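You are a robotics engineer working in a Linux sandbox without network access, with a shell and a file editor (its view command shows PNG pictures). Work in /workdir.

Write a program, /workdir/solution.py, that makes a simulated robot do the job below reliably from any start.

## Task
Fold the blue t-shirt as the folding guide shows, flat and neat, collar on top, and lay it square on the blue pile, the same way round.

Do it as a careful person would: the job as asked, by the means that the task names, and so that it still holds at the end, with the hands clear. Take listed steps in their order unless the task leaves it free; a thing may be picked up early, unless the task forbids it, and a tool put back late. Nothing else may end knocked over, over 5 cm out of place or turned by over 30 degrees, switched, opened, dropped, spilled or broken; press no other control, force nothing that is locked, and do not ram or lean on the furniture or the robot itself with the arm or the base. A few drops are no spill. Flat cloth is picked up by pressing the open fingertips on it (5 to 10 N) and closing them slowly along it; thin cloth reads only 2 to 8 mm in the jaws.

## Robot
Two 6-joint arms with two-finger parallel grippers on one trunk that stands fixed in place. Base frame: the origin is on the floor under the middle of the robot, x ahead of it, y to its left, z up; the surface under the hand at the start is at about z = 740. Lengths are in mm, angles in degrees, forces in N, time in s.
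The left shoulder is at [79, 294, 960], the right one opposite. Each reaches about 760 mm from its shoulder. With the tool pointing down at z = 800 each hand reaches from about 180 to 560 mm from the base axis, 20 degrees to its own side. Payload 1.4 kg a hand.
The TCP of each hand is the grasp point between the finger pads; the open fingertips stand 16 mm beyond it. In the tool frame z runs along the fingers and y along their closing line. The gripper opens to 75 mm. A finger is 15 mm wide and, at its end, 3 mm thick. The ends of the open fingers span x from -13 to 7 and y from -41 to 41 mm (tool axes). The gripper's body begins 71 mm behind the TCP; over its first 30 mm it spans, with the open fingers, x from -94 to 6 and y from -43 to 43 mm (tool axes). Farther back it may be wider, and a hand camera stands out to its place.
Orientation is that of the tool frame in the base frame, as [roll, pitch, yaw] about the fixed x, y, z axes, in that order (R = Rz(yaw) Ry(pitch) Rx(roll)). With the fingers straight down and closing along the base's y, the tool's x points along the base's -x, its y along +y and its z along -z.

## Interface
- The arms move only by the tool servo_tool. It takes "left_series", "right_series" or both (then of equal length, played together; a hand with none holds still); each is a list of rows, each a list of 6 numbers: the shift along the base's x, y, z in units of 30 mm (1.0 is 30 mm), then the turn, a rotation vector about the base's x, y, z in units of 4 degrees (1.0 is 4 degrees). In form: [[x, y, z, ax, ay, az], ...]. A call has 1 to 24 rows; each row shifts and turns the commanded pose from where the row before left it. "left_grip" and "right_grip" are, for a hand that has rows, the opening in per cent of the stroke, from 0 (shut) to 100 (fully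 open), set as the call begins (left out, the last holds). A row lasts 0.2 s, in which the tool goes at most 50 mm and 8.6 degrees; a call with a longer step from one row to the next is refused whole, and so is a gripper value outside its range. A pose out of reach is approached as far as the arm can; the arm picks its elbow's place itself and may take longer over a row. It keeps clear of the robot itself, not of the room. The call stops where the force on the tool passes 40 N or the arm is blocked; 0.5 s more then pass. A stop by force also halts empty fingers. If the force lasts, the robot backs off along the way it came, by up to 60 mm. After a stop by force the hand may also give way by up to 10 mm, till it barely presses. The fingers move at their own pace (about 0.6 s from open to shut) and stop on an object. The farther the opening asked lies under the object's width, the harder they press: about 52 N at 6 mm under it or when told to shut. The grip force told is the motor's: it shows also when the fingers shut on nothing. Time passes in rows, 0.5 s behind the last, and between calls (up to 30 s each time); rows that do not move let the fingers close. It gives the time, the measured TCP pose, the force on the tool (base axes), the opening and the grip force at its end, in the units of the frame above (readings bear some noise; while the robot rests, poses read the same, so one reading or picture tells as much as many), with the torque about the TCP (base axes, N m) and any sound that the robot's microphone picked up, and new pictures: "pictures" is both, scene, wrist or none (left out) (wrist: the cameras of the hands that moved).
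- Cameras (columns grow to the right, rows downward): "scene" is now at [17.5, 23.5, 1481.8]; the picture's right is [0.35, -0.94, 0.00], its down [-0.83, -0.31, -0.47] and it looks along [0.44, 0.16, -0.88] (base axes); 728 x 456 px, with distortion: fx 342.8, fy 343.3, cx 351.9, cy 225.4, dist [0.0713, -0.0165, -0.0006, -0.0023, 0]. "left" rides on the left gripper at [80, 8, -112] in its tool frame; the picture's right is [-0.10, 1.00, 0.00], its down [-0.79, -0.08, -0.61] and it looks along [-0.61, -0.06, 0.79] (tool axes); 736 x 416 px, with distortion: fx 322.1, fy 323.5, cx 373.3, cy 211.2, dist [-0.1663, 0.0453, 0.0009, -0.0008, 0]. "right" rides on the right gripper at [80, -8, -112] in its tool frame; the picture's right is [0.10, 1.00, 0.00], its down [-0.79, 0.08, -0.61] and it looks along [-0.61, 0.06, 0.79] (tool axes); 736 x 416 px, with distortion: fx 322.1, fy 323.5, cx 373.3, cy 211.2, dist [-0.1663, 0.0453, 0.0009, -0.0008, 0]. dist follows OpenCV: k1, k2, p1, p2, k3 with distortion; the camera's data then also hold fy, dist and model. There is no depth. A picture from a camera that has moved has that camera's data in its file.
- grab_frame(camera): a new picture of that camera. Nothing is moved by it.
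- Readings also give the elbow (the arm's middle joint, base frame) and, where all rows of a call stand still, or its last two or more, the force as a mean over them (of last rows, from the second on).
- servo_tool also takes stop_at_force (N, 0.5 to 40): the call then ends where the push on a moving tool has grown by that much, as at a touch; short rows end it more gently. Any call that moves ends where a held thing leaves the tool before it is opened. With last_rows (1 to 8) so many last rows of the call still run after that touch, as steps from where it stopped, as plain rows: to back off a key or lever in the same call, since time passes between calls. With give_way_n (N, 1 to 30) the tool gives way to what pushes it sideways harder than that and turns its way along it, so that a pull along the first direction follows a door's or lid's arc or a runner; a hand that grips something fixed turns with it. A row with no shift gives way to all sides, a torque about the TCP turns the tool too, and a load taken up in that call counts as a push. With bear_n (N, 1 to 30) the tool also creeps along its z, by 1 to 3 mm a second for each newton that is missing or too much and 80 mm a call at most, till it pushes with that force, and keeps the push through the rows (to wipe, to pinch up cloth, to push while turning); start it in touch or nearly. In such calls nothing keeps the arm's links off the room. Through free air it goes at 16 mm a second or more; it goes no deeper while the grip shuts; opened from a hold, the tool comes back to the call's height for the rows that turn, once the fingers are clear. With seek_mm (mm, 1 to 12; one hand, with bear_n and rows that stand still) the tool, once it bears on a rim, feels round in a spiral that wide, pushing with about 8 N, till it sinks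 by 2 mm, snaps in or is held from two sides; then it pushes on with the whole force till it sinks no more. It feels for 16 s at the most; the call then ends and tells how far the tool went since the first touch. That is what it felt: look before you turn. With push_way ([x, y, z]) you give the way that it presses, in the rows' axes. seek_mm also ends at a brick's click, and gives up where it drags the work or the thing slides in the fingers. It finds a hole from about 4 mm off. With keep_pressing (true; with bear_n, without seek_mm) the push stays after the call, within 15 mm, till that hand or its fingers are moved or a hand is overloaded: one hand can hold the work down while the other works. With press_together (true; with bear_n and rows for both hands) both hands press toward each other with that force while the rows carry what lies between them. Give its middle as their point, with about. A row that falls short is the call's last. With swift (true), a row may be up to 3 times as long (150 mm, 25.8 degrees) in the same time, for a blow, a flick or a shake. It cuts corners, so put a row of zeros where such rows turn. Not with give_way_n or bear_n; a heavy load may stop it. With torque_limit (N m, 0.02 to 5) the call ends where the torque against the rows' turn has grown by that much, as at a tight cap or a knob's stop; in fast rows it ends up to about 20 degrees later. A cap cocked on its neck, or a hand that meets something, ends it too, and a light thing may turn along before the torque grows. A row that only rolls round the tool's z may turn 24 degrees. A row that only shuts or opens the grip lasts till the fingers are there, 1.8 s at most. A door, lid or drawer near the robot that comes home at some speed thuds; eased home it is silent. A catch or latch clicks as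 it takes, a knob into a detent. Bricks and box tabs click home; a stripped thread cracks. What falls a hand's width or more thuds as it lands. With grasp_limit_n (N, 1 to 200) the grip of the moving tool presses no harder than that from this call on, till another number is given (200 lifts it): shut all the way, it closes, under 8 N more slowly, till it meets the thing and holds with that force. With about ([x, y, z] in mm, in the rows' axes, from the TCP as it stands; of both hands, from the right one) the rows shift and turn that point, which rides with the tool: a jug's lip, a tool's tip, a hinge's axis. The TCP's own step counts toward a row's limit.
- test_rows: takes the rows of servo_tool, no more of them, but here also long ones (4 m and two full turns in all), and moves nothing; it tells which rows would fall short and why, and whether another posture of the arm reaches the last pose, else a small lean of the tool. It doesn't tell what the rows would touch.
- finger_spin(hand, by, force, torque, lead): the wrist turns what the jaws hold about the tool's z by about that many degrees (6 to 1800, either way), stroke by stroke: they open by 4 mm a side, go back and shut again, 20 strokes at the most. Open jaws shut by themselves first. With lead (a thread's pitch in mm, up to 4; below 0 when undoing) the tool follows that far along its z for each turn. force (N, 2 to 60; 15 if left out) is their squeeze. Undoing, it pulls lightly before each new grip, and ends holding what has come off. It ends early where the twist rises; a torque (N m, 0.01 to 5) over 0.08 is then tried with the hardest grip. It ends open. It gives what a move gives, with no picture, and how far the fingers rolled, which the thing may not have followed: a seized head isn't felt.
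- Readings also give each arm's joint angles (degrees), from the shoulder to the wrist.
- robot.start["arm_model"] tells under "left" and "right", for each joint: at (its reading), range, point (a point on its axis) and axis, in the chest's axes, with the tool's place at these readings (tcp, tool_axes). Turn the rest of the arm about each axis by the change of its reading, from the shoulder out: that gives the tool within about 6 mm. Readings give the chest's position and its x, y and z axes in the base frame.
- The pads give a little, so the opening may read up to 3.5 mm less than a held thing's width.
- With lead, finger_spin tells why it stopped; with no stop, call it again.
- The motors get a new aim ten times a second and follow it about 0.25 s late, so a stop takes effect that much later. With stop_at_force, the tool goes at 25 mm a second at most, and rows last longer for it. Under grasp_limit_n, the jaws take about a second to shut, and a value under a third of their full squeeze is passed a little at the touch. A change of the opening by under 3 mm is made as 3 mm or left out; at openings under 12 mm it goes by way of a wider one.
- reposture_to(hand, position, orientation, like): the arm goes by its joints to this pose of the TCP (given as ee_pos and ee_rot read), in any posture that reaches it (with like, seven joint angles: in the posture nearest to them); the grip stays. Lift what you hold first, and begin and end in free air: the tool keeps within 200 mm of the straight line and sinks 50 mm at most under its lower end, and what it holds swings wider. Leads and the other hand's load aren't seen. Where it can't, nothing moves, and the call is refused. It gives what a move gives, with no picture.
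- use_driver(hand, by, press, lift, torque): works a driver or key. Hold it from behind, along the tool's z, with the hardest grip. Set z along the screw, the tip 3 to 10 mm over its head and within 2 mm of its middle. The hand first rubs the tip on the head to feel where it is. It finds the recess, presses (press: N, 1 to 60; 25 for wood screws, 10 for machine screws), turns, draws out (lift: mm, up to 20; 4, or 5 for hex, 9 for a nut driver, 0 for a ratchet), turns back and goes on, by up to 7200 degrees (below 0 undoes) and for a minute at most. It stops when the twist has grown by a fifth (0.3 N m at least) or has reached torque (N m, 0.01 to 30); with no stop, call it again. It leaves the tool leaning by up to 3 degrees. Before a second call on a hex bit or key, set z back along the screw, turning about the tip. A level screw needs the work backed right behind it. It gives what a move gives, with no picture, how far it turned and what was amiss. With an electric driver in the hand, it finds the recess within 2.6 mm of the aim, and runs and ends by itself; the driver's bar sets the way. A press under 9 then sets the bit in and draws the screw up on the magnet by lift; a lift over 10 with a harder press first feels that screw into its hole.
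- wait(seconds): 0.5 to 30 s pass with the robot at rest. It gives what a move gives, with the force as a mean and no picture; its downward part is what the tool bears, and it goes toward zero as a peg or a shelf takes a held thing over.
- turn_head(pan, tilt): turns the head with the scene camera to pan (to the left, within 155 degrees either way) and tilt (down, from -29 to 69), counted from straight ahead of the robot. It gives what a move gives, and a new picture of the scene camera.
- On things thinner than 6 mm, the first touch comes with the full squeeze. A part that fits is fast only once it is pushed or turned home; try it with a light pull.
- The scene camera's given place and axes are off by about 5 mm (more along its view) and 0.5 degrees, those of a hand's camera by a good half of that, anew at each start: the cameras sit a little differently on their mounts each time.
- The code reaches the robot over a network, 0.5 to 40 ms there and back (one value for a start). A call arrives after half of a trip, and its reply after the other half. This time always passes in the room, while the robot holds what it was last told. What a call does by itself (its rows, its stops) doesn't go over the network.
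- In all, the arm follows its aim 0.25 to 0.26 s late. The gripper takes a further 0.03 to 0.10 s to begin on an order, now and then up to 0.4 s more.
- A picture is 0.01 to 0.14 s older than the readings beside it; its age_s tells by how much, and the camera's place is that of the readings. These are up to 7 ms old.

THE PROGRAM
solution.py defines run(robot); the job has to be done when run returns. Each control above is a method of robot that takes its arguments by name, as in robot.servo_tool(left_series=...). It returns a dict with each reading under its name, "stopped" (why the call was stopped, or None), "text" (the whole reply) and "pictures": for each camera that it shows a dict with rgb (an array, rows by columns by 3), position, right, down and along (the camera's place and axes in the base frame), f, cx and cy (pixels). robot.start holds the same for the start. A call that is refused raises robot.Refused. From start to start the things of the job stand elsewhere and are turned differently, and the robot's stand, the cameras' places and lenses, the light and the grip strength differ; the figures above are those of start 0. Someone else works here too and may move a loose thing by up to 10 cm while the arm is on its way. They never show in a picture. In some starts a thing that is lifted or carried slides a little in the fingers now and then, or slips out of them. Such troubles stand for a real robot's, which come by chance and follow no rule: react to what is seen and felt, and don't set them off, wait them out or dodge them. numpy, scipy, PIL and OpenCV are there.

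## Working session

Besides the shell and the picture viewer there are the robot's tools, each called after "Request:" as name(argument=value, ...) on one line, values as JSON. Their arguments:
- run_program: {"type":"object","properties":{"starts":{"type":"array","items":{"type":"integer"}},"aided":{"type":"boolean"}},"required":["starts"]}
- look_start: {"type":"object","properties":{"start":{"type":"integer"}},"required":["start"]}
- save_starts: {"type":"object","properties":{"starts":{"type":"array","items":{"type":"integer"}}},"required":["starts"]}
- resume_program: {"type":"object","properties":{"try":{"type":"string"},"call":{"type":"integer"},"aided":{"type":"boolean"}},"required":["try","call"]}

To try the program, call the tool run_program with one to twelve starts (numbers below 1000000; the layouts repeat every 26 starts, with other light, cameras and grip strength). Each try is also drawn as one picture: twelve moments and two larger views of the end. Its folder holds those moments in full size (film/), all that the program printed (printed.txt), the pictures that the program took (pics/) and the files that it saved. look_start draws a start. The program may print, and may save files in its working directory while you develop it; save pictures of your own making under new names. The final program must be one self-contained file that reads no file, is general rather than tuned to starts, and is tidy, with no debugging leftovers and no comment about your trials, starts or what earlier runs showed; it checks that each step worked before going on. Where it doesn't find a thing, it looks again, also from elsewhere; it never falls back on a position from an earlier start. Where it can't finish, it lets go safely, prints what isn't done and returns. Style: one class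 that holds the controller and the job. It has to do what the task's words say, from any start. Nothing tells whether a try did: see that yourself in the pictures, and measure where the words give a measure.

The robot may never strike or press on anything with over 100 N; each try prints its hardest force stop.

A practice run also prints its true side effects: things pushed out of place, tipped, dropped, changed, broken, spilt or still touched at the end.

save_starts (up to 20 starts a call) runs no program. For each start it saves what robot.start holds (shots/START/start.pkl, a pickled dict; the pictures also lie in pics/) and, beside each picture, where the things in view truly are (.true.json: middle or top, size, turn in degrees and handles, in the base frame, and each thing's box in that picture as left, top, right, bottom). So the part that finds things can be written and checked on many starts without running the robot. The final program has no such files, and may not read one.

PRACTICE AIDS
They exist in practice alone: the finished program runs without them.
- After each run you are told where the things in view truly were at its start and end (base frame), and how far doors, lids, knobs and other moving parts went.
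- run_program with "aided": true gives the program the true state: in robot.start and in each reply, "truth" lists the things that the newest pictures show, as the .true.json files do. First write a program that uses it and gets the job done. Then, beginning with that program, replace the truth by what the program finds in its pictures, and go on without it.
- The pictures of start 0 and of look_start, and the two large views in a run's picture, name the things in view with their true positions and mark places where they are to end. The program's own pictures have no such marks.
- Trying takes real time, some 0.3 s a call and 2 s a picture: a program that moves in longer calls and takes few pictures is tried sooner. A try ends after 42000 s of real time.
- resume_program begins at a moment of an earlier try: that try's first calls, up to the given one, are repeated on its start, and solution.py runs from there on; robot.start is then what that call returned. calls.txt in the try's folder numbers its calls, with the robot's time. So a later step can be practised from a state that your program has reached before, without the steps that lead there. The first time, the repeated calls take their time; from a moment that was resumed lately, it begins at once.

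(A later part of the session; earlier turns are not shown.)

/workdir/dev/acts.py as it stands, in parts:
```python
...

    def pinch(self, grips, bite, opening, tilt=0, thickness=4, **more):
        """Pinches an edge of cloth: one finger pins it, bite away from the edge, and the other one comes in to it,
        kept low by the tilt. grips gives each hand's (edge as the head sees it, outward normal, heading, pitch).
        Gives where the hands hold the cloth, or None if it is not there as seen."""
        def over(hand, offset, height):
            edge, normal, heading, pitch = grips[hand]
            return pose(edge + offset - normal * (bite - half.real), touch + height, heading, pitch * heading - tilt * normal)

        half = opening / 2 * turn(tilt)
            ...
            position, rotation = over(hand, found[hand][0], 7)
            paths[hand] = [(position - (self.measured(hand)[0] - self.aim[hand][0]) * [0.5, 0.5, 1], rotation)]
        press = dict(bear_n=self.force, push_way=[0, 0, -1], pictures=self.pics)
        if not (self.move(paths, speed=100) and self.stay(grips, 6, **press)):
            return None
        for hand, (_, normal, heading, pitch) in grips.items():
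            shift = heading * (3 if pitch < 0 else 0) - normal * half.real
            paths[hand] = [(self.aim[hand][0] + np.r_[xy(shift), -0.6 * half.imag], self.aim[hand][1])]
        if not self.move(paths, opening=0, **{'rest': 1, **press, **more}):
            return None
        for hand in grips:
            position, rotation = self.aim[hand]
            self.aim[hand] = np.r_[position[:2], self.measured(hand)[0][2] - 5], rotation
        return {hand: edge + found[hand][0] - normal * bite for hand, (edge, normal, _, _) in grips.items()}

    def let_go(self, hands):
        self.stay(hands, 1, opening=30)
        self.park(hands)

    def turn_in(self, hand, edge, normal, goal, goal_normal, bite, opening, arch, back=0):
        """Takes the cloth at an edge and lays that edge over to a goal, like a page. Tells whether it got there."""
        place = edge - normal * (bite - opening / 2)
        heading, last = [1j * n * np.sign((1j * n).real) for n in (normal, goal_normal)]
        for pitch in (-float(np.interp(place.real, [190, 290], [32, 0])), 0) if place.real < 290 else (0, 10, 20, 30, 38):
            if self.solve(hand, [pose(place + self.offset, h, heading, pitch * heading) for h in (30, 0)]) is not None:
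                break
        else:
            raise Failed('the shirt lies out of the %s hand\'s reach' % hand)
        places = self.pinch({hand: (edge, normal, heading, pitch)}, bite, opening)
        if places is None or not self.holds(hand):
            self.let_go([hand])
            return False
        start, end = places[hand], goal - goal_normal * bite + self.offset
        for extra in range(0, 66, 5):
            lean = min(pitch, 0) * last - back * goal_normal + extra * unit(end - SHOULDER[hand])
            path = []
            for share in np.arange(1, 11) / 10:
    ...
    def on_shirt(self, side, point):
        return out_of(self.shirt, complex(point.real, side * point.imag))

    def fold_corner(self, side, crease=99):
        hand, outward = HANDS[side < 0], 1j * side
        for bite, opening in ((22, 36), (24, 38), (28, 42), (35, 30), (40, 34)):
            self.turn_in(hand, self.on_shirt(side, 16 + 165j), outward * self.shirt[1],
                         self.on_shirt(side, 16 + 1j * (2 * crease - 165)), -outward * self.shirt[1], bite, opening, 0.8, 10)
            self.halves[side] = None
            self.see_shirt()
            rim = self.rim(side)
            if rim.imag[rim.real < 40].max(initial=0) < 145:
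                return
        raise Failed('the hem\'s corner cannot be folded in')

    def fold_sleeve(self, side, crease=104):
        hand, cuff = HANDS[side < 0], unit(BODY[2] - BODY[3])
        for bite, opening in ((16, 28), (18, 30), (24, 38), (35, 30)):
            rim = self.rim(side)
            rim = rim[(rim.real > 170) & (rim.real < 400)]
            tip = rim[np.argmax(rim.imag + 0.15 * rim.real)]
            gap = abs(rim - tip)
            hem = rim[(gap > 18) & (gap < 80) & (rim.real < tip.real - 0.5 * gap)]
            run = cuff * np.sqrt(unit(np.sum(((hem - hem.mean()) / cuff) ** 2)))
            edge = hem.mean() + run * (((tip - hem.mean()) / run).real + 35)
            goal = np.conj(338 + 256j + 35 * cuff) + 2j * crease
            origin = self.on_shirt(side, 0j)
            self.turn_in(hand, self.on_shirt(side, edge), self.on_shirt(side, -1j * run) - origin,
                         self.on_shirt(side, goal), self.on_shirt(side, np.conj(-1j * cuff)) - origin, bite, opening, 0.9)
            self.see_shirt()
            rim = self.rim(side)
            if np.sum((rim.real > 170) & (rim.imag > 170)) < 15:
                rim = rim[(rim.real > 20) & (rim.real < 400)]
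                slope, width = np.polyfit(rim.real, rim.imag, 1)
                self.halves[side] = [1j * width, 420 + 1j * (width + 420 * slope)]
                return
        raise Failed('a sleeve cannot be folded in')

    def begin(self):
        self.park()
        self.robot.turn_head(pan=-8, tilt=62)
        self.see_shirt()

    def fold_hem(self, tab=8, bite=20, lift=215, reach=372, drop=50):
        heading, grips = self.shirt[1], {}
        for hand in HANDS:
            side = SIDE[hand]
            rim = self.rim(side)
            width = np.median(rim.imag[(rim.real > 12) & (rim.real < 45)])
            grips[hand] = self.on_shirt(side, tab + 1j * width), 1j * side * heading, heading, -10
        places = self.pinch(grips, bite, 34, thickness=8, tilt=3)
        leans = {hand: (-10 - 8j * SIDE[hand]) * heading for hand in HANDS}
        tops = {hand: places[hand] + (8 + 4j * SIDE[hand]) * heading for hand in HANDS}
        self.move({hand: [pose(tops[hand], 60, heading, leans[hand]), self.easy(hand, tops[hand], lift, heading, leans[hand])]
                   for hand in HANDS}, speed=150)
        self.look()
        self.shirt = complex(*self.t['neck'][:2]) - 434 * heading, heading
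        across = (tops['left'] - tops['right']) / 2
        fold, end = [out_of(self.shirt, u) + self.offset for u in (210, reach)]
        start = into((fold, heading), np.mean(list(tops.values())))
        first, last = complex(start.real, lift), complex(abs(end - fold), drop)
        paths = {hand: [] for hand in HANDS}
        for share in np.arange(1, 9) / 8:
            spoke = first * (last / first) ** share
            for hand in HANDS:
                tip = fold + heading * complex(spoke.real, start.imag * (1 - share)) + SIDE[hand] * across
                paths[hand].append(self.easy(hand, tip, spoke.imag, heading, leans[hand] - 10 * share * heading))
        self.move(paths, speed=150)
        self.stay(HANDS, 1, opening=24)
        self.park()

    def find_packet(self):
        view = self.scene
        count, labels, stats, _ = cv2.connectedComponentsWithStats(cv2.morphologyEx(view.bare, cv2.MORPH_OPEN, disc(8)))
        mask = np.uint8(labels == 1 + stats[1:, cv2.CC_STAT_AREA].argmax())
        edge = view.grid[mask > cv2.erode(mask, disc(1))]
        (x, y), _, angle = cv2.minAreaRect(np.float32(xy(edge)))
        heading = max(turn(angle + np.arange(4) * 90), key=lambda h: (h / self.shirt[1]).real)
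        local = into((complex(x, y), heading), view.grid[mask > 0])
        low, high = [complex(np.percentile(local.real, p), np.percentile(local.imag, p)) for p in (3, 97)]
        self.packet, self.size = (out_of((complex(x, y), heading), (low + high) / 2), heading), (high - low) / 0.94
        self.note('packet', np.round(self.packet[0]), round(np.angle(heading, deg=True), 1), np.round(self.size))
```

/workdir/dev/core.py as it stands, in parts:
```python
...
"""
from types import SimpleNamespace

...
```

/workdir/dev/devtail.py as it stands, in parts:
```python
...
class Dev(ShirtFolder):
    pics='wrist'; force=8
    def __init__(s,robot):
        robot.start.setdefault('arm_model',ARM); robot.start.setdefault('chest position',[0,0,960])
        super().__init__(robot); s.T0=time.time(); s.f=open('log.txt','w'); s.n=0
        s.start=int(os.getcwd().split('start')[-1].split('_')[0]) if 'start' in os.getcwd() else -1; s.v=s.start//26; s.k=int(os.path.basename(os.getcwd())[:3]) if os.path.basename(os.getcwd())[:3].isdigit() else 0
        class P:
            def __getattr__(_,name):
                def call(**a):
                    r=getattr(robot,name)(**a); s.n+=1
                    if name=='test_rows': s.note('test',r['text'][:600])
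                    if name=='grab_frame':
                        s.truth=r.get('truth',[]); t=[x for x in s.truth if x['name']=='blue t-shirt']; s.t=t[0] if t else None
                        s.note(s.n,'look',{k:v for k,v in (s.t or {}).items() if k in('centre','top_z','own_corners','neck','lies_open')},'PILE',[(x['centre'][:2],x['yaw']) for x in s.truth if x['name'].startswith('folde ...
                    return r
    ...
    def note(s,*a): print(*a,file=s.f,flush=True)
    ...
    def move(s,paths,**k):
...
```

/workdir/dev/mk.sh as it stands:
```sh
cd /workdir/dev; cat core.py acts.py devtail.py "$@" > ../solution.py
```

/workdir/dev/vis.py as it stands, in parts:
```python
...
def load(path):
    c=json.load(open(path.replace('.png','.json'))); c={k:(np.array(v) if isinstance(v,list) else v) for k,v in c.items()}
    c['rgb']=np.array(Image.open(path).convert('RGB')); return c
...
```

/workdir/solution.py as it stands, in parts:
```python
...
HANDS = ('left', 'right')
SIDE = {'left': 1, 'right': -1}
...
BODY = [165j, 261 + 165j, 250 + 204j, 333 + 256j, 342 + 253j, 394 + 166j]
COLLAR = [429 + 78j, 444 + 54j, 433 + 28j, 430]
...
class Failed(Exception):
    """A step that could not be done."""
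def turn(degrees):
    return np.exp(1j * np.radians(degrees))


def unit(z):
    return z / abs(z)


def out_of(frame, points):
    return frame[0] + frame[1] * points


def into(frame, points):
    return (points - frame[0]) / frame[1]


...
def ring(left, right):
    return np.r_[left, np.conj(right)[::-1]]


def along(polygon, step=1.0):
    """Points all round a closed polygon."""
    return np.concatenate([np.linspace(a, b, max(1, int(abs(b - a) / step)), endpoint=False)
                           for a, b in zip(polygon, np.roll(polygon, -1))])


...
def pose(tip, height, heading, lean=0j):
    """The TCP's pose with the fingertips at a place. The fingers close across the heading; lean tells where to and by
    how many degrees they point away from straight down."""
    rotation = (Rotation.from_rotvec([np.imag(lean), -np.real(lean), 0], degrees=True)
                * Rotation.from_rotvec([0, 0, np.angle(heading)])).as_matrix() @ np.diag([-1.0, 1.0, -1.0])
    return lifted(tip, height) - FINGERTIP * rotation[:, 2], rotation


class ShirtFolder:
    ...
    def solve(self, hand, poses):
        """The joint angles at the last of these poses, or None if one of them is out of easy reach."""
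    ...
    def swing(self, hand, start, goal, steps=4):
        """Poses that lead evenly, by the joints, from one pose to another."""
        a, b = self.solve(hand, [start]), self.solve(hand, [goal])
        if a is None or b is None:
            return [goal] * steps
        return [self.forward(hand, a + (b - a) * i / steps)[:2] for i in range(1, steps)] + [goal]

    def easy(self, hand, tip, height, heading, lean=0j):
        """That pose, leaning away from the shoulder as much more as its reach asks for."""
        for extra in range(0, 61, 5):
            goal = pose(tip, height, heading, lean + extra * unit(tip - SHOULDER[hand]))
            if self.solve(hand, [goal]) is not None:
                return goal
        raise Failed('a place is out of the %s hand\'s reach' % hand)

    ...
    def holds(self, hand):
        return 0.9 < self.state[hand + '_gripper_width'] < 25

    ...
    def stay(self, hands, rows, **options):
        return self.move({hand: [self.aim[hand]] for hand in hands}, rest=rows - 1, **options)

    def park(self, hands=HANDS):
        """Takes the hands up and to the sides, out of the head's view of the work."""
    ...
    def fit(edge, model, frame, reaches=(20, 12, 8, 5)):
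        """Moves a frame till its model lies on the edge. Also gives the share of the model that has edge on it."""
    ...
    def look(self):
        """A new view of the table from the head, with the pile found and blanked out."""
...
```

```bash
cd /workdir; cat runs/026_start24/log.txt | cut -c1-330; echo; cat runs/017_start24/log.txt | cut -c1-330; cat shots/0/pics/*scene*.true.json 2>/dev/null | head -c 3000; ls shots/0 shots/0/*
```

```text
1 look {'centre': [404.0, -14.0, 751.0], 'top_z': 784.0, 'own_corners': [[501.0, -47.0, 744.0], [525.0, 12.0, 745.0], [418.0, -68.0, 745.0], [436.0, 30.0, 749.0]], 'lies_open': 0.27, 'neck': [514.0, -22.0, 742.0]} PILE [([338.0, -425.0], -98.0)]
packet (416-15j) -5.0 (213+188j)
2 pinch r t 90.3 [399.5 -99.3 799.4] off [-0.1 -1.3  2.7] F [0.0, 0.4, 2.3] w 46.0  real 7 
locate {'right': (np.complex128(-6+5j), np.float64(0.9626380595043069))}
3 pinch r t 91.1 [397.6 -98.9 782.6] off [-1.  -0.6  2.6] F [1.0, 0.0, 0.8] w 46.0  real 11 
4 pinch.stay r t 92.8 [397.5 -98.9 763.5] off [ -1.1  -0.6 -16.5] F [-1.1, -2.2, 5.2] w 46.0  real 48 
5 pinch r t 94.2 [401.2 -74.5 763.7] off [  0.6   0.9 -16.3] F [-2.1, -3.1, 7.2] w 5.8  real 93 
width 5.8
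6 carry r t 96.7 [ 401.7  -30.3 1011.9] off [-2.8  0.2  1.5] F [-3.3, -2.9, -2.4] w 5.8  real 156 
7 look {'centre': [401.0, -28.0, 889.0], 'top_z': 1015.0, 'own_corners': [[478.0, -59.0, 937.0], [494.0, -13.0, 766.0], [413.0, 11.0, 806.0], [419.0, -9.0, 870.0]], 'lies_open': 0.13, 'neck': [477.0, -82.0, 892.0]} PILE []
8 carry r t 100.8 [ 309.7 -506.4 1012.3] off [-2.   0.8  1.8] F [-1.9, 2.5, -2.1] w 5.8  real 251 
9 look {'centre': [320.0, -481.0, 898.0], 'top_z': 1016.0, 'own_corners': [[388.0, -532.0, 940.0], [433.0, -451.0, 815.0], [357.0, -440.0, 818.0], [336.0, -479.0, 872.0]], 'lies_open': 0.18, 'neck': [386.0, -547.0, 891.0]} PILE [([338.0, -425.0], -98.0)]
10 carry r t 102.9 [ 328.5 -371.9  917.2] off [-3.2  1.5  2.1] F [-1.7, -0.6, -0.1] w 5.5  real 298 
11 look {'centre': [327.0, -419.0, 844.0], 'top_z': 926.0, 'own_corners': [[414.0, -395.0, 845.0], [433.0, -451.0, 814.0], [356.0, -439.0, 814.0], [333.0, -453.0, 821.0]], 'lies_open': 0.17, 'neck': [421.0, -432.0, 815.0]} PILE [([338.0, -425.0], -98.0)]
12 carry r t 104.3 [ 336.8 -325.5  839.1] off [-2.   0.8  2.4] F [-1.7, -0.1, 2.7] w 5.5  real 329 
13 look {'centre': [329.0, -395.0, 820.0], 'top_z': 867.0, 'own_corners': [[420.0, -376.0, 814.0], [432.0, -450.0, 813.0], [355.0, -435.0, 815.0], [338.0, -439.0, 826.0]], 'lies_open': 0.23, 'neck': [423.0, -430.0, 804.0]} PILE [([338.0, -425.0], -98.0)]
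14 carry.stay r t 105.4 [ 336.4 -325.6  838. ] off [-2.4  0.7  1.3] F [-1.2, -0.5, 0.5] w 29.5  real 355 
15 park r t 107.7 [ 196.9 -598.1  952.1] off [-3.1  1.9  2.1] F [-1.4, 3.1, -1.6] w 29.5  real 391 
16 look {'centre': [328.0, -394.0, 817.0], 'top_z': 845.0, 'own_corners': [[422.0, -370.0, 811.0], [433.0, -449.0, 813.0], [355.0, -436.0, 815.0], [338.0, -441.0, 825.0]], 'lies_open': 0.25, 'neck': [429.0, -425.0, 808.0]} PILE [([338.0, -425.0], -99.0)]

1 look {'centre': [448.0, -26.0, 747.0], 'top_z': 775.0, 'own_corners': [[237.0, -44.0, 749.0], [225.0, 10.0, 755.0], [545.0, -84.0, 749.0], [555.0, 11.0, 757.0]], 'lies_open': 0.55, 'neck': [654.0, -27.0, 742.0]}
shirt (223-16j) -1.6 0.86 [92, 91, 93, 93, 92, 91, 88, 85, 86] [91, 92, 99, 102, 100, 99, 96, 93, 86]
2 pinch l t 69.4 [230.3  78.8 789.3] off [-1.1 -1.   1.6] F [0.5, 0.2, 0.1] w 34.0  real 7 
2 pinch r t 69.4 [ 225.2 -101.8  789.5] off [-1.2 -1.5  1.8] F [-0.2, 0.5, 2.2] w 34.0  real 7 
locate {'left': (np.complex128(-7+7j), np.float64(0.9272001411969109)), 'right': (np.complex128(-3+5j), np.float64(0.8995863596458276))}
3 pinch l t 70.1 [228.4  80.9 774. ] off [-1.5 -0.4  1.8] F [-0.3, 1.0, 1.3] w 34.0  real 10 
3 pinch r t 70.1 [ 227.6 -102.1  773.8] off [-1.3 -1.6  1.8] F [0.0, 0.2, 1.1] w 34.0  real 10 
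4 pinch.stay l t 71.8 [226.9  79.7 760.2] off [ -3.   -1.6 -12. ] F [2.7, 1.7, 12.8] w 34.0  real 34 
4 pinch.stay r t 71.8 [ 225.8 -100.8  756.6] off [ -3.1  -0.3 -15.4] F [1.4, -1.2, 9.8] w 34.0  real 34 
5 pinch l t 72.8 [224.5  63.7 761.3] off [ -4.9  -0.7 -10.9] F [-0.4, 2.3, 8.0] w 1.8  real 54 
5 pinch r t 72.8 [223.3 -85.5 757.9] off [ -6.1  -2.  -14.1] F [3.4, -2.1, 11.1] w 2.0  real 54 
6 fold_hem l t 75.1 [236.7  68.5 968.1] off [-0.3 -0.5 -2.5] F [0.1, 0.5, -1.3] w 1.8  real 102 
6 fold_hem r t 75.1 [236.4 -91.5 968.2] off [-0.3 -1.6 -2.4] F [-1.1, -0.5, -1.1] w 2.0  real 102 
7 look {'centre': [349.0, -26.0, 797.0], 'top_z': 961.0, 'own_corners': [[231.0, -40.0, 946.0], [231.0, 6.0, 956.0], [423.0, -80.0, 747.0], [434.0, 21.0, 752.0]], 'lies_open': 0.37, 'neck': [516.0, -30.0, 742.0]}
8 fold_hem l t 79.0 [450.   57.8 807.4] off [-2.4 -0.7  2.1] F [0.4, -0.2, 1.3] w 1.8  real 172 
8 fold_hem r t 79.0 [ 452.5 -103.8  805.1] off [-0.6 -1.3 -0. ] F [-5.7, -1.5, 0.3] w 2.0  real 172 
9 fold_hem.stay l t 79.9 [450.3  57.3 806. ] off [-2.1 -1.2  0.7] F [-4.3, 1.9, 0.6] w 23.8  real 188 
9 fold_hem.stay r t 79.9 [ 451.6 -104.2  804.9] off [-1.5 -1.7 -0.2] F [-4.9, -1.6, -0.3] w 24.0  real 188 
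10 park l t 83.8 [258.  467.7 949.3] off [-2.  -2.3 -0.7] F [2.0, 1.4, 0.3] w 23.8  real 202 
10 park r t 83.8 [ 198.7 -600.1  948.5] off [-1.3 -0.1 -1.5] F [1.3, -3.4, 0.6] w 24.0  real 202 
11 look {'centre': [407.0, -28.0, 753.0], 'top_z': 795.0, 'own_corners': [[464.0, -47.0, 777.0], [474.0, -9.0, 779.0], [423.0, -80.0, 745.0], [435.0, 21.0, 750.0]], 'lies_open': 0.27, 'neck': [516.0, -30.0, 742.0]}
packet (419-26j) -0.0 (199+188j)
{"time_s": 0.0, "things": [{"name": "blue t-shirt", "centre": [562.0, 113.0, 742.0], "corners": [[316.0, -31.0, 742.0], [653.0, -148.0, 743.0], [699.0, 354.0, 743.0], [347.0, 300.0, 742.0]], "top_z": 748.0, "own_corners": [[316.0, -31.0, 742.0], [347.0, 300.0, 742.0], [699.0, 354.0, 743.0], [653.0, -148.0, 743.0]], "lies_open": 1.0, "neck": [764.0, 95.0, 742.0], "box": [297, 118, 468, 280]}, {"name": "folded blue t-shirt", "centre": [414.0, -334.0, 792.0], "size": [189.0, 229.0, 21.0], "yaw": -110.0, "tilt": 0, "foot_top_z": [782.0, 802.0], "box": [522, 226, 639, 346]}, {"name": "folded blue t-shirt", "centre": [413.0, -345.0, 771.0], "size": [189.0, 229.0, 21.0], "yaw": -109.0, "tilt": 0, "foot_top_z": [758.0, 783.0], "box": [520, 291, 610, 349]}, {"name": "folded blue t-shirt", "centre": [420.0, -339.0, 750.0], "size": [189.0, 229.0, 21.0], "yaw": -112.0, "tilt": 0, "foot_top_z": [738.0, 762.0], "box": [514, 232, 590, 346]}]}shots/0/start.pkl

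shots/0:
pics
start.pkl

shots/0/pics:
000_left.json
000_left.png
000_left.true.json
000_right.json
000_right.png
000_right.true.json
000_scene.json
000_scene.png
000_scene.true.json
```

View /workdir/runs/026_start24/film.png

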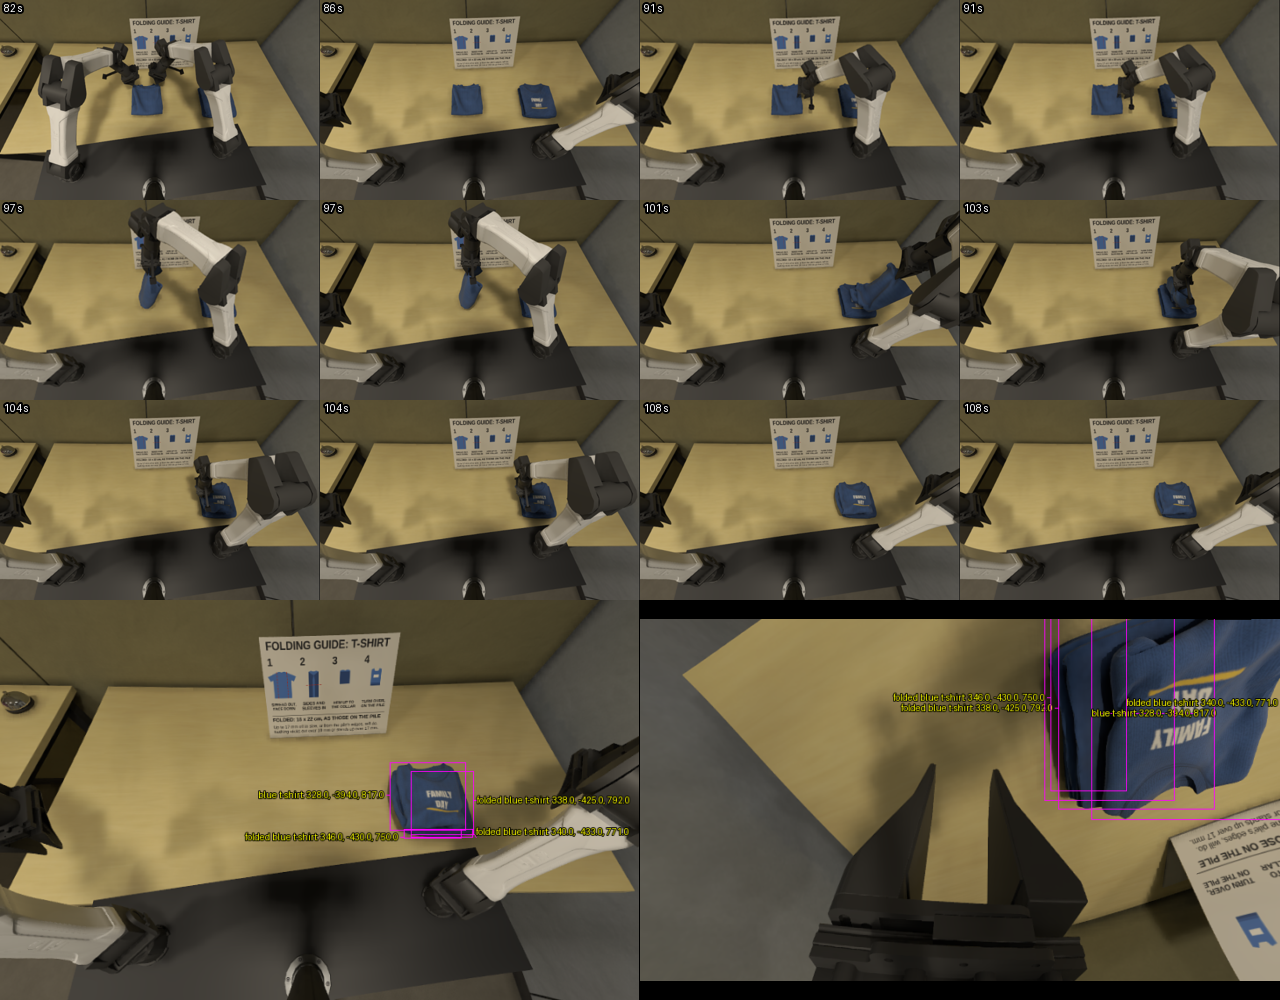

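View /workdir/start0/pics/000_scene.png

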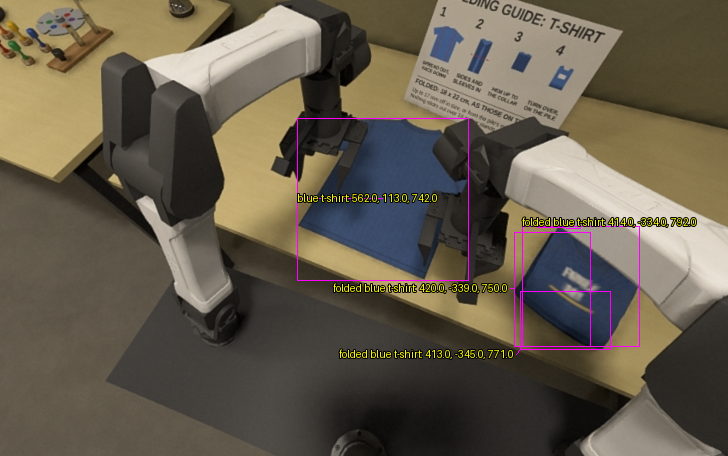

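```bash
cd /workdir; cat dev/e7.py dev/e6.py; cat dev/vis.py; for r in 013 014 015; do echo $r; grep look runs/${r}_start24/log.txt | cut -c1-300; done
```

```text
def hem(b,kind,bite=20,opening=34,H=215,zend=40,uend=428,tab=8,yaw=0,p1=-10,sweep=0):
    F=b.shirt; U=F[1]; G={}; E={}
    for h in HANDS:
        s=SIDE[h]; rim=b.rim(s); w=np.median(rim.imag[(rim.real>15)&(rim.real<45)])
        if kind=='crease':
            G[h]=(b.on_shirt(s,tab+1j*w),1j*s*U,U,-10); E[h]=(s*yaw,tab,w-bite+6,p1)
        if kind=='edge':
            G[h]=(b.on_shirt(s,1j*(w-26)),-U,-1j*s*U,30); E[h]=(0,bite,w-26,30)
        if kind=='one' and s<0:
            G[h]=(b.on_shirt(s,0j),-U,1j*U,20); E[h]=(0,bite,0,20)
    P=b.pinch(G,bite,opening,thickness=8)
    hs=list(G); b.note('widths',[b.state[h+'_gripper_width'] for h in hs])
    def R(h,f): 
        hd=G[h][2]*turn(E[h][0]*f); return hd,(G[h][3]+(E[h][3]-G[h][3])*f)*hd
    X={h:out_of((P[h],U),8)+(6j*SIDE[h]*U if kind=='crease' else 0) for h in hs}
    b.move({h:[pose(X[h],60,*R(h,0)),b.easy(h,X[h],H,*R(h,0))] for h in hs},speed=150,pictures='wrist')
    b.look(); neck=complex(*b.t['neck'][:2]); F2=(neck-434*U,U); b.note('neck',neck)
    way={}
    for h in hs:
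        s=SIDE[h]; dy,du,v,_=E[h]
        e=out_of(F2,uend-du+1j*s*v)+b.offset; c=out_of(F2,uend/2+1j*s*v)+b.offset; a=into((c,U),X[h]); r=abs(e-c)
        a0=np.arctan2(H,a.real); r0=np.hypot(H,a.real); way[h]=[]
        for i in range(1,9):
            th=a0*(1-i/8); rr=r0+(r*.97-r0)*min(1,i/3) if i<8 else r
            way[h].append(b.easy(h,c+U*(rr*np.cos(th)+1j*a.imag*(1-i/8)),rr*np.sin(th)*.9+zend*i/8,*R(h,i/8)))
    b.move(way,speed=150,pictures='wrist'); b.look()
    b.stay(hs,1,opening=24,pictures='wrist')
    b.move({h:[(b.aim[h][0]+[sweep,0,0],b.aim[h][1]),(b.aim[h][0]+[sweep-10,0,40],b.aim[h][1])] for h in hs},speed=150)
    b.park(hs); b.look()
def run(robot):
    b=Dev(robot); b.shirt=(223-15j,turn(-1.7)); b.halves={1:[94j,420+86j],-1:[100j,420+95j]}; b.see_shirt()
    b.offset=-5+6j
    V=[dict(kind='crease',tab=8,zend=55,p1=-20),dict(kind='crease',tab=8,yaw=80,p1=-28),dict(kind='edge',bite=24,opening=34,sweep=15),dict(kind='one',bite=22,opening=34,sweep=15)][(b.k-13)%4]
    print(V); hem(b,**V)
VAR={'M':(30,44,10),'N':(24,38,6),'O':(34,48,15),'K':(35,30,0),'S':(26,40,9)}
def run(robot):
    b=Dev(robot); b.begin(); names=list(VAR); pitch=-10; b.pics='none'
    for i in range(5):
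        n=names[(b.v+i)%5]; bite,op,tilt=VAR[n]
        G={h:(b.on_shirt(SIDE[h],16+165j),1j*SIDE[h]*b.shirt[1],b.shirt[1],pitch) for h in HANDS}
        P=b.pinch(G,bite,op,tilt,**(dict(grasp_limit_n=45,rest=4) if n=='S' else dict(grasp_limit_n=200))); w=[b.state[h+'_gripper_width'] for h in HANDS]
        if P:
            b.move({h:[pose(P[h],30,b.shirt[1],pitch*b.shirt[1])] for h in HANDS},pictures='wrist'); w+=[b.state[h+'_gripper_width'] for h in HANDS]
        print('RES',n,pitch,w); b.note('RES',n,w)
        b.stay(HANDS,1,opening=40); b.move({h:[pose(b.on_shirt(SIDE[h],30+190j),70,b.shirt[1],pitch*b.shirt[1])] for h in HANDS})
    b.park(); b.see_shirt()
import numpy as np, cv2, json
from PIL import Image
def load(path):
    c=json.load(open(path.replace('.png','.json'))); c={k:(np.array(v) if isinstance(v,list) else v) for k,v in c.items()}
    c['rgb']=np.array(Image.open(path).convert('RGB')); return c
def project(c,P):
    d=np.asarray(P,float)-c['position']; z=d@c['along']; x=d@c['right']/z; y=d@c['down']/z
    k1,k2,p1,p2,k3=c['dist']; r2=x*x+y*y; g=1+k1*r2+k2*r2**2+k3*r2**3
    xd=x*g+2*p1*x*y+p2*(r2+2*x*x); yd=y*g+p1*(r2+2*y*y)+2*p2*x*y
    uv=np.stack([c['f']*xd+c['cx'],c['fy']*yd+c['cy']],-1); uv[(z<=0)|(r2>3.0)]=-1e4
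    return uv
def top(c,z=742,x0=100,x1=850,y0=-700,y1=500,s=1.0):
    X,Y=np.meshgrid(np.arange(x1,x0,-s),np.arange(y1,y0,-s),indexing='ij')
    uv=project(c,np.stack([X,Y,np.full(X.shape,z)],-1)).astype(np.float32)
    return cv2.remap(c['rgb'],uv[...,0],uv[...,1],cv2.INTER_CUBIC)
def grid(im,x1,y1,s=1.0,step=50):
    im=im.copy(); h,w=im.shape[:2]; ov=im.copy()
    for x in range(-1000,1500,step):
        r=int(round((x1-x)/s))
        if 0<=r<h:
            cv2.line(ov,(0,r),(w,r),(255,255,255),1)
            if x%100==0: cv2.putText(im,str(x),(2,r-2),0,0.4,(255,255,0),1); cv2.putText(ov,str(x),(2,r-2),0,0.4,(255,255,0),1)
    for y in range(-1000,1500,step):
        q=int(round((y1-y)/s))
        if 0<=q<w:
            cv2.line(ov,(q,0),(q,h),(255,255,255),1)
            if y%100==0: cv2.putText(im,str(y),(q+2,12),0,0.4,(255,255,0),1); cv2.putText(ov,str(y),(q+2,12),0,0.4,(255,255,0),1)
    return cv2.addWeighted(im,0.8,ov,0.2,0)
013
1 look {'centre': [448.0, -26.0, 747.0], 'top_z': 775.0, 'own_corners': [[237.0, -44.0, 749.0], [225.0, 10.0, 755.0], [545.0, -84.0, 749.0], [555.0, 11.0, 757.0]], 'lies_open': 0.55, 'neck': [654.0, -27.0, 742.0]}
7 look {'centre': [349.0, -26.0, 796.0], 'top_z': 961.0, 'own_corners': [[232.0, -35.0, 951.0], [229.0, 3.0, 953.0], [424.0, -83.0, 747.0], [436.0, 19.0, 751.0]], 'lies_open': 0.37, 'neck': [518.0, -34.0, 742.0]}
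9 look {'centre': [423.0, -30.0, 755.0], 'top_z': 804.0, 'own_corners': [[498.0, -53.0, 788.0], [511.0, -10.0, 794.0], [424.0, -83.0, 746.0], [437.0, 19.0, 750.0]], 'lies_open': 0.25, 'neck': [518.0, -34.0, 742.0]}
13 look {'centre': [426.0, -30.0, 752.0], 'top_z': 780.0, 'own_corners': [[554.0, -64.0, 742.0], [557.0, -4.0, 742.0], [424.0, -83.0, 746.0], [437.0, 19.0, 750.0]], 'lies_open': 0.29, 'neck': [518.0, -34.0, 742.0]}
014
1 look {'centre': [448.0, -26.0, 747.0], 'top_z': 775.0, 'own_corners': [[237.0, -44.0, 749.0], [225.0, 10.0, 755.0], [545.0, -84.0, 749.0], [555.0, 11.0, 757.0]], 'lies_open': 0.55, 'neck': [654.0, -27.0, 742.0]}
7 look {'centre': [448.0, -27.0, 756.0], 'top_z': 816.0, 'own_corners': [[237.0, -42.0, 782.0], [232.0, 2.0, 791.0], [545.0, -84.0, 749.0], [554.0, 10.0, 757.0]], 'lies_open': 0.51, 'neck': [653.0, -27.0, 742.0]}
9 look {'centre': [546.0, -30.0, 753.0], 'top_z': 786.0, 'own_corners': [[664.0, -94.0, 752.0], [669.0, 53.0, 751.0], [547.0, -86.0, 747.0], [553.0, 11.0, 755.0]], 'lies_open': 0.3, 'neck': [653.0, -27.0, 742.0]}
13 look {'centre': [546.0, -30.0, 752.0], 'top_z': 780.0, 'own_corners': [[665.0, -93.0, 746.0], [671.0, 56.0, 742.0], [547.0, -86.0, 747.0], [553.0, 11.0, 755.0]], 'lies_open': 0.32, 'neck': [653.0, -27.0, 742.0]}
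015
1 look {'centre': [448.0, -26.0, 747.0], 'top_z': 775.0, 'own_corners': [[237.0, -44.0, 749.0], [225.0, 10.0, 755.0], [545.0, -84.0, 749.0], [555.0, 11.0, 757.0]], 'lies_open': 0.55, 'neck': [654.0, -27.0, 742.0]}
7 look {'centre': [348.0, -13.0, 796.0], 'top_z': 971.0, 'own_corners': [[250.0, -40.0, 950.0], [241.0, 10.0, 965.0], [418.0, -68.0, 746.0], [436.0, 30.0, 751.0]], 'lies_open': 0.35, 'neck': [514.0, -22.0, 742.0]}
9 look {'centre': [403.0, -14.0, 753.0], 'top_z': 798.0, 'own_corners': [[488.0, -44.0, 775.0], [468.0, 5.0, 794.0], [418.0, -68.0, 745.0], [437.0, 30.0, 749.0]], 'lies_open': 0.27, 'neck': [514.0, -22.0, 742.0]}
13 look {'centre': [404.0, -14.0, 751.0], 'top_z': 784.0, 'own_corners': [[501.0, -47.0, 744.0], [525.0, 12.0, 745.0], [418.0, -68.0, 745.0], [436.0, 30.0, 749.0]], 'lies_open': 0.27, 'neck': [514.0, -22.0, 742.0]}
```

```bash
cd /workdir/dev; cp acts.py acts_old.py; python3 - <<'E'
s=open('acts.py').read()
s=s.replace("def pinch(self, grips, bite, opening, tilt=0, thickness=4, **more):","def pinch(self, grips, bite, opening, tilt=0, thickness=4):")
s=s.replace("""        if not self.move(paths, opening=0, **{'rest': 1, **press, **more}):
""","""        if not self.move(paths, speed=self.close_speed, opening=0, rest=self.close_rest, grasp_limit_n=45, **press):
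""")
s=s.replace("def turn_in(self, hand, edge, normal, goal, goal_normal, bite, opening, arch, back=0):","def turn_in(self, hand, edge, normal, goal, goal_normal, bite, opening, tilt, arch, back=0):")
s=s.replace("places = self.pinch({hand: (edge, normal, heading, pitch)}, bite, opening)","places = self.pinch({hand: (edge, normal, heading, pitch)}, bite, opening, tilt)")
s=s.replace("def fold_corner(self, side, crease=99):\n        hand, outward = HANDS[side < 0], 1j * side","def fold_corner(self, side):\n        hand, outward, crease = HANDS[side < 0], 1j * side, self.creases[0]")
s=s.replace("for bite, opening in ((22, 36), (24, 38), (28, 42), (35, 30), (40, 34)):","for grip in ((26, 40, 9), (35, 30, 0), (28, 42, 4), (40, 34, 0)):")
s=s.replace("-outward * self.shirt[1], bite, opening, 0.8, 10)","-outward * self.shirt[1], *grip, 0.8, 10)")
s=s.replace("def fold_sleeve(self, side, crease=104):\n        hand, cuff = HANDS[side < 0], unit(BODY[2] - BODY[3])","def fold_sleeve(self, side):\n        hand, cuff, crease = HANDS[side < 0], unit(BODY[2] - BODY[3]), self.creases[1]")
s=s.replace("for bite, opening in ((16, 28), (18, 30), (24, 38), (35, 30)):","for grip in ((16, 28, 0), (18, 30, 0), (24, 38, 6), (35, 30, 0)):")
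s=s.replace("- origin, bite, opening, 0.9)","- origin, *grip, 0.9)")
a=s.index("    def fold_hem(");b=s.index("    def find_packet(")
s=s[:a]+'''    def fold_hem(self, tab=8, bite=20, lift=215, reach=360, drop=90, yaw=0, inward=8, back=20):
        heading, grips = self.shirt[1], {}
        for hand in HANDS:
            side = SIDE[hand]
            rim = self.rim(side)
            edge = self.on_shirt(side, tab + 1j * np.median(rim.imag[(rim.real > 12) & (rim.real < 55)]))
            grips[hand] = edge, 1j * side * heading, heading, -float(np.interp(edge.real, [190, 230], [30, 10]))
        places = self.pinch(grips, bite, 34, tilt=3, thickness=8)
        if places is None or not all(map(self.holds, HANDS)):
            raise Failed('hem')
        across = (places['left'] - places['right']) / 2 + 4j * heading
        middle = np.mean(list(places.values())) + 8 * heading
        top = middle + min(0, 245 - middle.real) * heading
        leans = {hand: (grips[hand][3] - 8j * SIDE[hand]) * heading for hand in HANDS}
        self.move({hand: [pose(middle + SIDE[hand] * across, 60, heading, leans[hand]),
                          self.easy(hand, top + SIDE[hand] * across, lift, heading, (-10 - 8j * SIDE[hand]) * heading)]
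                   for hand in HANDS}, speed=150)
        self.look()
        self.shirt = top - self.offset + (281 - 434) * heading, heading
        model = along(ring(COLLAR, COLLAR))
        frame, share = self.fit(self.scene.edge, model[model.real > 429.5], self.shirt, (25, 12, 6))
        self.note('neck predicted', np.round(out_of(self.shirt, 434)), 'seen', np.round(out_of(frame, 434)), share)
        fold, end = [out_of(self.shirt, u) + self.offset for u in (210, reach)]
        start = into((fold, heading), top)
        first, last = complex(start.real, lift), complex(abs(end - fold), drop)
        paths = {hand: [] for hand in HANDS}
        for share in np.arange(1, 9) / 8:
            spoke = first * (last / first) ** share
            for hand in HANDS:
                tip = fold + heading * complex(spoke.real, start.imag * (1 - share)) + SIDE[hand] * across
                lean = complex(-10 + (10 - back) * share, -SIDE[hand] * (8 + (inward - 8) * share)) * heading
                paths[hand].append(self.easy(hand, tip, spoke.imag, heading * turn(SIDE[hand] * yaw * share), lean))
        self.move(paths, speed=150, pictures=self.pics2)
        self.stay(HANDS, 1, opening=24)
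        self.park()

'''+s[b:]+'''
    def turn_over(self, bite=36, opening=50, tilt=20, end=56, flop=25):
        packet, pile, half = self.packet, self.pile, self.size.imag / 2
        way = [(packet, bite - half, 30, tilt), (packet, 45 - half, 110, 15), (packet, -20, 180, 8), (packet, -20, 255, 5),
               (pile, -92, 255, 0), (pile, -85, 235, 0), (pile, -20, 210, -5), (pile, 30, 160, -12),
               (pile, end - 6, 105, -flop), (pile, end, 84, -flop)]
        for pitch in (15, 20, 25, 30, 35, 10, 5, 0):
            path = [pose(out_of(frame, 1j * across) + self.offset, height, frame[1], complex(pitch, lean) * frame[1])
                    for frame, across, height, lean in way]
            if self.solve('right', path) is not None:
                break
        else:
            raise Failed('the pile lies out of reach')
        self.note('pitch', pitch, 'pile', np.round(pile[0]), np.angle(pile[1], deg=True))
        grip = out_of(packet, -1j * half), -1j * packet[1], packet[1], pitch
        if self.pinch({'right': grip}, bite, opening, tilt, 18) is None or not self.holds('right'):
            raise Failed('scoop')
        self.move({'right': path[:4]}, speed=150, pictures=self.pics2)
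        self.move({'right': path[4:5]}, speed=200, pictures=self.pics2)
        self.move({'right': path[5:]}, speed=150, pictures=self.pics2)
        self.let_go(['right'])
'''
open('acts.py','w').write(s)
d=open('devtail.py').read()
d=d.replace("pics='wrist'; force=8","pics='none'; pics2='wrist'; force=8; creases=(97,100); close_speed=245; close_rest=3")
d=d.replace("('centre','top_z','own_corners','neck','lies_open')","('centre','top_z','corners','own_corners','neck')")
open('devtail.py','w').write(d)
E
cat > p1.py <<'E'
def inspect(b):
    Q=b.pile
    g=b.easy('right',out_of(Q,-45+0j),190,Q[1],-15*Q[1])
    b.move({'right':b.swing('right',b.aim['right'],g)},opening=75,pictures='wrist')
def run(robot):
    b=Dev(robot); v=b.v
    if v%2: b.close_speed=40; b.close_rest=1
    try:
        b.begin()
        for side in (1,-1): b.fold_corner(side); b.fold_sleeve(side)
        b.note('HALVES',b.halves,b.offset)
        b.fold_hem(**[dict(),dict(reach=385,drop=65,yaw=45,inward=25,back=15),dict(reach=350,drop=120)][v%3])
        b.look(); b.find_packet()
        b.turn_over(**[dict(),dict(bite=40,opening=54,tilt=25,end=52)][v//3%2])
        b.look(); inspect(b)
    except Failed as e: print('FAILED',e); b.note('FAILED',e)
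E
sh mk.sh p1.py; cd ..; cat > /tmp/reach.py <<'E'
import pickle,json,numpy as np,os
os.makedirs('/tmp/x',exist_ok=True); os.chdir('/tmp/x')
exec(open('/workdir/solution.py').read())
for st in range(26):
    R=SimpleNamespace(start=pickle.load(open(f'/workdir/shots/{st}/start.pkl','rb'))); b=Dev(R)
    T=json.load(open(f'/workdir/shots/{st}/pics/000_scene.true.json'))['things']
    sh=[t for t in T if t['name']=='blue t-shirt'][0]; P=[t for t in T if t['name'].startswith('folded')]
    if not P: print(st,'no pile'); continue
    P=max(P,key=lambda t:t['centre'][2]); oc=[complex(*c[:2]) for c in sh['own_corners']]; hem=(oc[0]+oc[1])/2; U=unit(complex(*sh['neck'][:2])-hem)
    top=hem+16*U; top+=min(0,245-top.real)*U; packet=(top+175*U,U); d=turn(P['yaw']+90); d=d if d.real>0 else -d; pile=(complex(*P['centre'][:2]),d)
    bite=36;half=92;tilt=20;end=56;flop=25
    way = [(packet, bite - half, 0, tilt),(packet, bite - half, 30, tilt), (packet, 45 - half, 110, 15), (packet, -20, 180, 8), (packet, -20, 255, 5),
               (pile, -92, 255, 0), (pile, -85, 235, 0), (pile, -20, 210, -5), (pile, 30, 160, -12),
               (pile, end - 6, 105, -flop), (pile, end, 84, -flop)]
    print(st,np.round(packet[0]),np.round(pile[0]),[p for p in range(0,45,5) if b.solve('right',[pose(out_of(f,1j*a),h,f[1],complex(p,l)*f[1]) for f,a,h,l in way]) is not None])
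E
python3 /tmp/reach.py
```

```text
0 (420+126j) (414-334j) [40]
1 (416+90j) (438-241j) [25, 30, 35, 40]
2 (371-58j) (481-470j) [25, 30, 35, 40]
3 (402+162j) (318-203j) [40]
4 (420+63j) (449-331j) [25, 30, 35, 40]
5 (401-60j) (490-410j) [30, 35, 40]
6 (419-31j) (490-494j) [30, 35, 40]
7 (388+78j) (377-356j) [20, 25, 30, 35, 40]
8 (385+17j) (400-483j) [15, 20, 25, 30, 35, 40]
9 (420-66j) (330-359j) [10, 15, 20, 25, 30, 35, 40]
10 (384+59j) (292-367j) [20, 25, 30, 35, 40]
11 (420+40j) (410-320j) [20, 25, 30, 35, 40]
12 (395+52j) (418-345j) [20, 25, 30, 35, 40]
13 (420-15j) (482-486j) [30, 35, 40]
14 (371+142j) (417-363j) [35, 40]
15 (408+23j) (306-451j) [15, 20, 25, 30, 35, 40]
16 (420+59j) (330-466j) [25, 30, 35, 40]
17 (386+154j) (330-279j) [40]
18 (419+79j) (479-363j) [25, 30, 35, 40]
19 (403-81j) (329-523j) [10, 15, 20, 25, 30, 35, 40]
20 (390+125j) (303-322j) [30, 35, 40]
21 (420+20j) (416-446j) [20, 25, 30, 35, 40]
22 (418-17j) (465-432j) [15, 20, 25, 30, 35, 40]
23 (388+38j) (374-425j) [15, 20, 25, 30, 35, 40]
24 (413-21j) (338-425j) [15, 20, 25, 30, 35, 40]
25 (399+30j) (317-274j) [15, 20, 25, 30, 35, 40]
```

```bash
cd /workdir/dev; python3 - <<'E'
s=open('acts.py').read()
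a=s.index("    def turn_over(")
s=s[:a]+'''    def turn_over(self, bite=36, opening=50, tilt=20, end=56, flop=25):
        def poses(frame, way, make=pose):
            return [make(out_of(frame, 1j * across) + self.offset, height, frame[1], complex(pitch, lean) * frame[1])
                    for across, height, lean in way]

        packet, pile, half, easy = self.packet, self.pile, self.size.imag / 2, partial(self.easy, 'right')
        up = [(bite - half, 30, tilt), (45 - half, 110, 15), (-30, 180, 8), (-100, 255, 5)]
        down = [(-85, 235, -5), (-20, 210, -8), (30, 160, -14), (end - 6, 105, -flop), (end, 84, -flop)]
        for pitch in (15, 20, 25, 30, 35, 10, 5, 0):
            if self.solve('right', poses(packet, up[:1]) + poses(pile, down)) is not None:
                break
        else:
            raise Failed('the pile lies out of reach')
        self.note('pitch', pitch, 'pile', np.round(pile[0]), np.angle(pile[1], deg=True))
        grip = out_of(packet, -1j * half), -1j * packet[1], packet[1], pitch
        if self.pinch({'right': grip}, bite, opening, tilt, 18) is None or not self.holds('right'):
            raise Failed('scoop')
        self.move({'right': poses(packet, up, easy)}, speed=150, pictures=self.pics2)
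        self.move({'right': poses(pile, [(-92, 255, 0)], easy)}, speed=200, pictures=self.pics2)
        self.move({'right': poses(pile, down)}, speed=150, pictures=self.pics2)
        self.let_go(['right'])
'''
open('acts.py','w').write(s)
c=open('core.py').read()
c=c.replace("from types import SimpleNamespace","from functools import partial\nfrom types import SimpleNamespace")
open('core.py','w').write(c)
E
sh mk.sh p1.py; cd ..; sed -i 's/^    way = .*/    way = [(packet, bite - half, 30, tilt),/; s/^               (pile, -92, 255, 0).*/  (pile,-85,235,-5),(pile,-20,210,-8),(pile,30,160,-14),/' /tmp/reach.py; python3 /tmp/reach.py; python3 - <<'E'
import ast;ast.parse(open('/workdir/solution.py').read())
E
```

```text
0 (420+126j) (414-334j) [0, 5, 10, 15, 20, 25, 30, 35, 40]
1 (416+90j) (438-241j) [5, 10, 15, 20, 25, 30, 35, 40]
2 (371-58j) (481-470j) [20, 25, 30, 35, 40]
3 (402+162j) (318-203j) [0, 5, 10, 15, 20, 25, 30, 35, 40]
4 (420+63j) (449-331j) [10, 15, 20, 25, 30, 35, 40]
5 (401-60j) (490-410j) [20, 25, 30, 35, 40]
6 (419-31j) (490-494j) [20, 25, 30, 35, 40]
7 (388+78j) (377-356j) [0, 5, 10, 15, 20, 25, 30, 35, 40]
8 (385+17j) (400-483j) [5, 10, 15, 20, 25, 30, 35, 40]
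9 (420-66j) (330-359j) [0, 5, 10, 15, 20, 25, 30, 35, 40]
10 (384+59j) (292-367j) [0, 5, 10, 15, 20, 25, 30, 35, 40]
11 (420+40j) (410-320j) [5, 10, 15, 20, 25, 30, 35, 40]
12 (395+52j) (418-345j) [5, 10, 15, 20, 25, 30, 35, 40]
13 (420-15j) (482-486j) [25, 30, 35, 40]
14 (371+142j) (417-363j) [5, 10, 15, 20, 25, 30, 35, 40]
15 (408+23j) (306-451j) [0, 5, 10, 15, 20, 25, 30, 35, 40]
16 (420+59j) (330-466j) [0, 5, 10, 15, 20, 25, 30, 35, 40]
17 (386+154j) (330-279j) [0, 5, 10, 15, 20, 25, 30, 35, 40]
18 (419+79j) (479-363j) [10, 15, 20, 25, 30, 35, 40]
19 (403-81j) (329-523j) [5, 10, 15, 20, 25, 30, 35, 40]
20 (390+125j) (303-322j) [0, 5, 10, 15, 20, 25, 30, 35, 40]
21 (420+20j) (416-446j) [5, 10, 15, 20, 25, 30, 35, 40]
22 (418-17j) (465-432j) [10, 15, 20, 25, 30, 35, 40]
23 (388+38j) (374-425j) [0, 5, 10, 15, 20, 25, 30, 35, 40]
24 (413-21j) (338-425j) [0, 5, 10, 15, 20, 25, 30, 35, 40]
25 (399+30j) (317-274j) [0, 5, 10, 15, 20, 25, 30, 35, 40]
```

```bash
cd /workdir; cat > dev/dry.py <<'E'
def run(robot):
    b=Dev(robot); b.begin(); b.locate=lambda *a:(0j,1)
    b.pile=(338-425j,turn(-8)); b.shirt=(223-15j,turn(-2)); b.rim=lambda s:np.arange(0,400)+92j
    b.turn_in('left',240+150j,1j,240+20j,-1j,26,40,9,.8,10)
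    b.fold_hem(reach=385,drop=65,yaw=45,inward=25,back=15); b.fold_hem(reach=350,drop=120)
    b.packet=(416-15j,turn(-5)); b.size=213+188j; b.turn_over(); b.look(); inspect(b)
E
sh dev/mk.sh p1.py dry.py; python3 dev/fake.py 24; sh dev/mk.sh p1.py
```

```text
time 72.30000000000001
```

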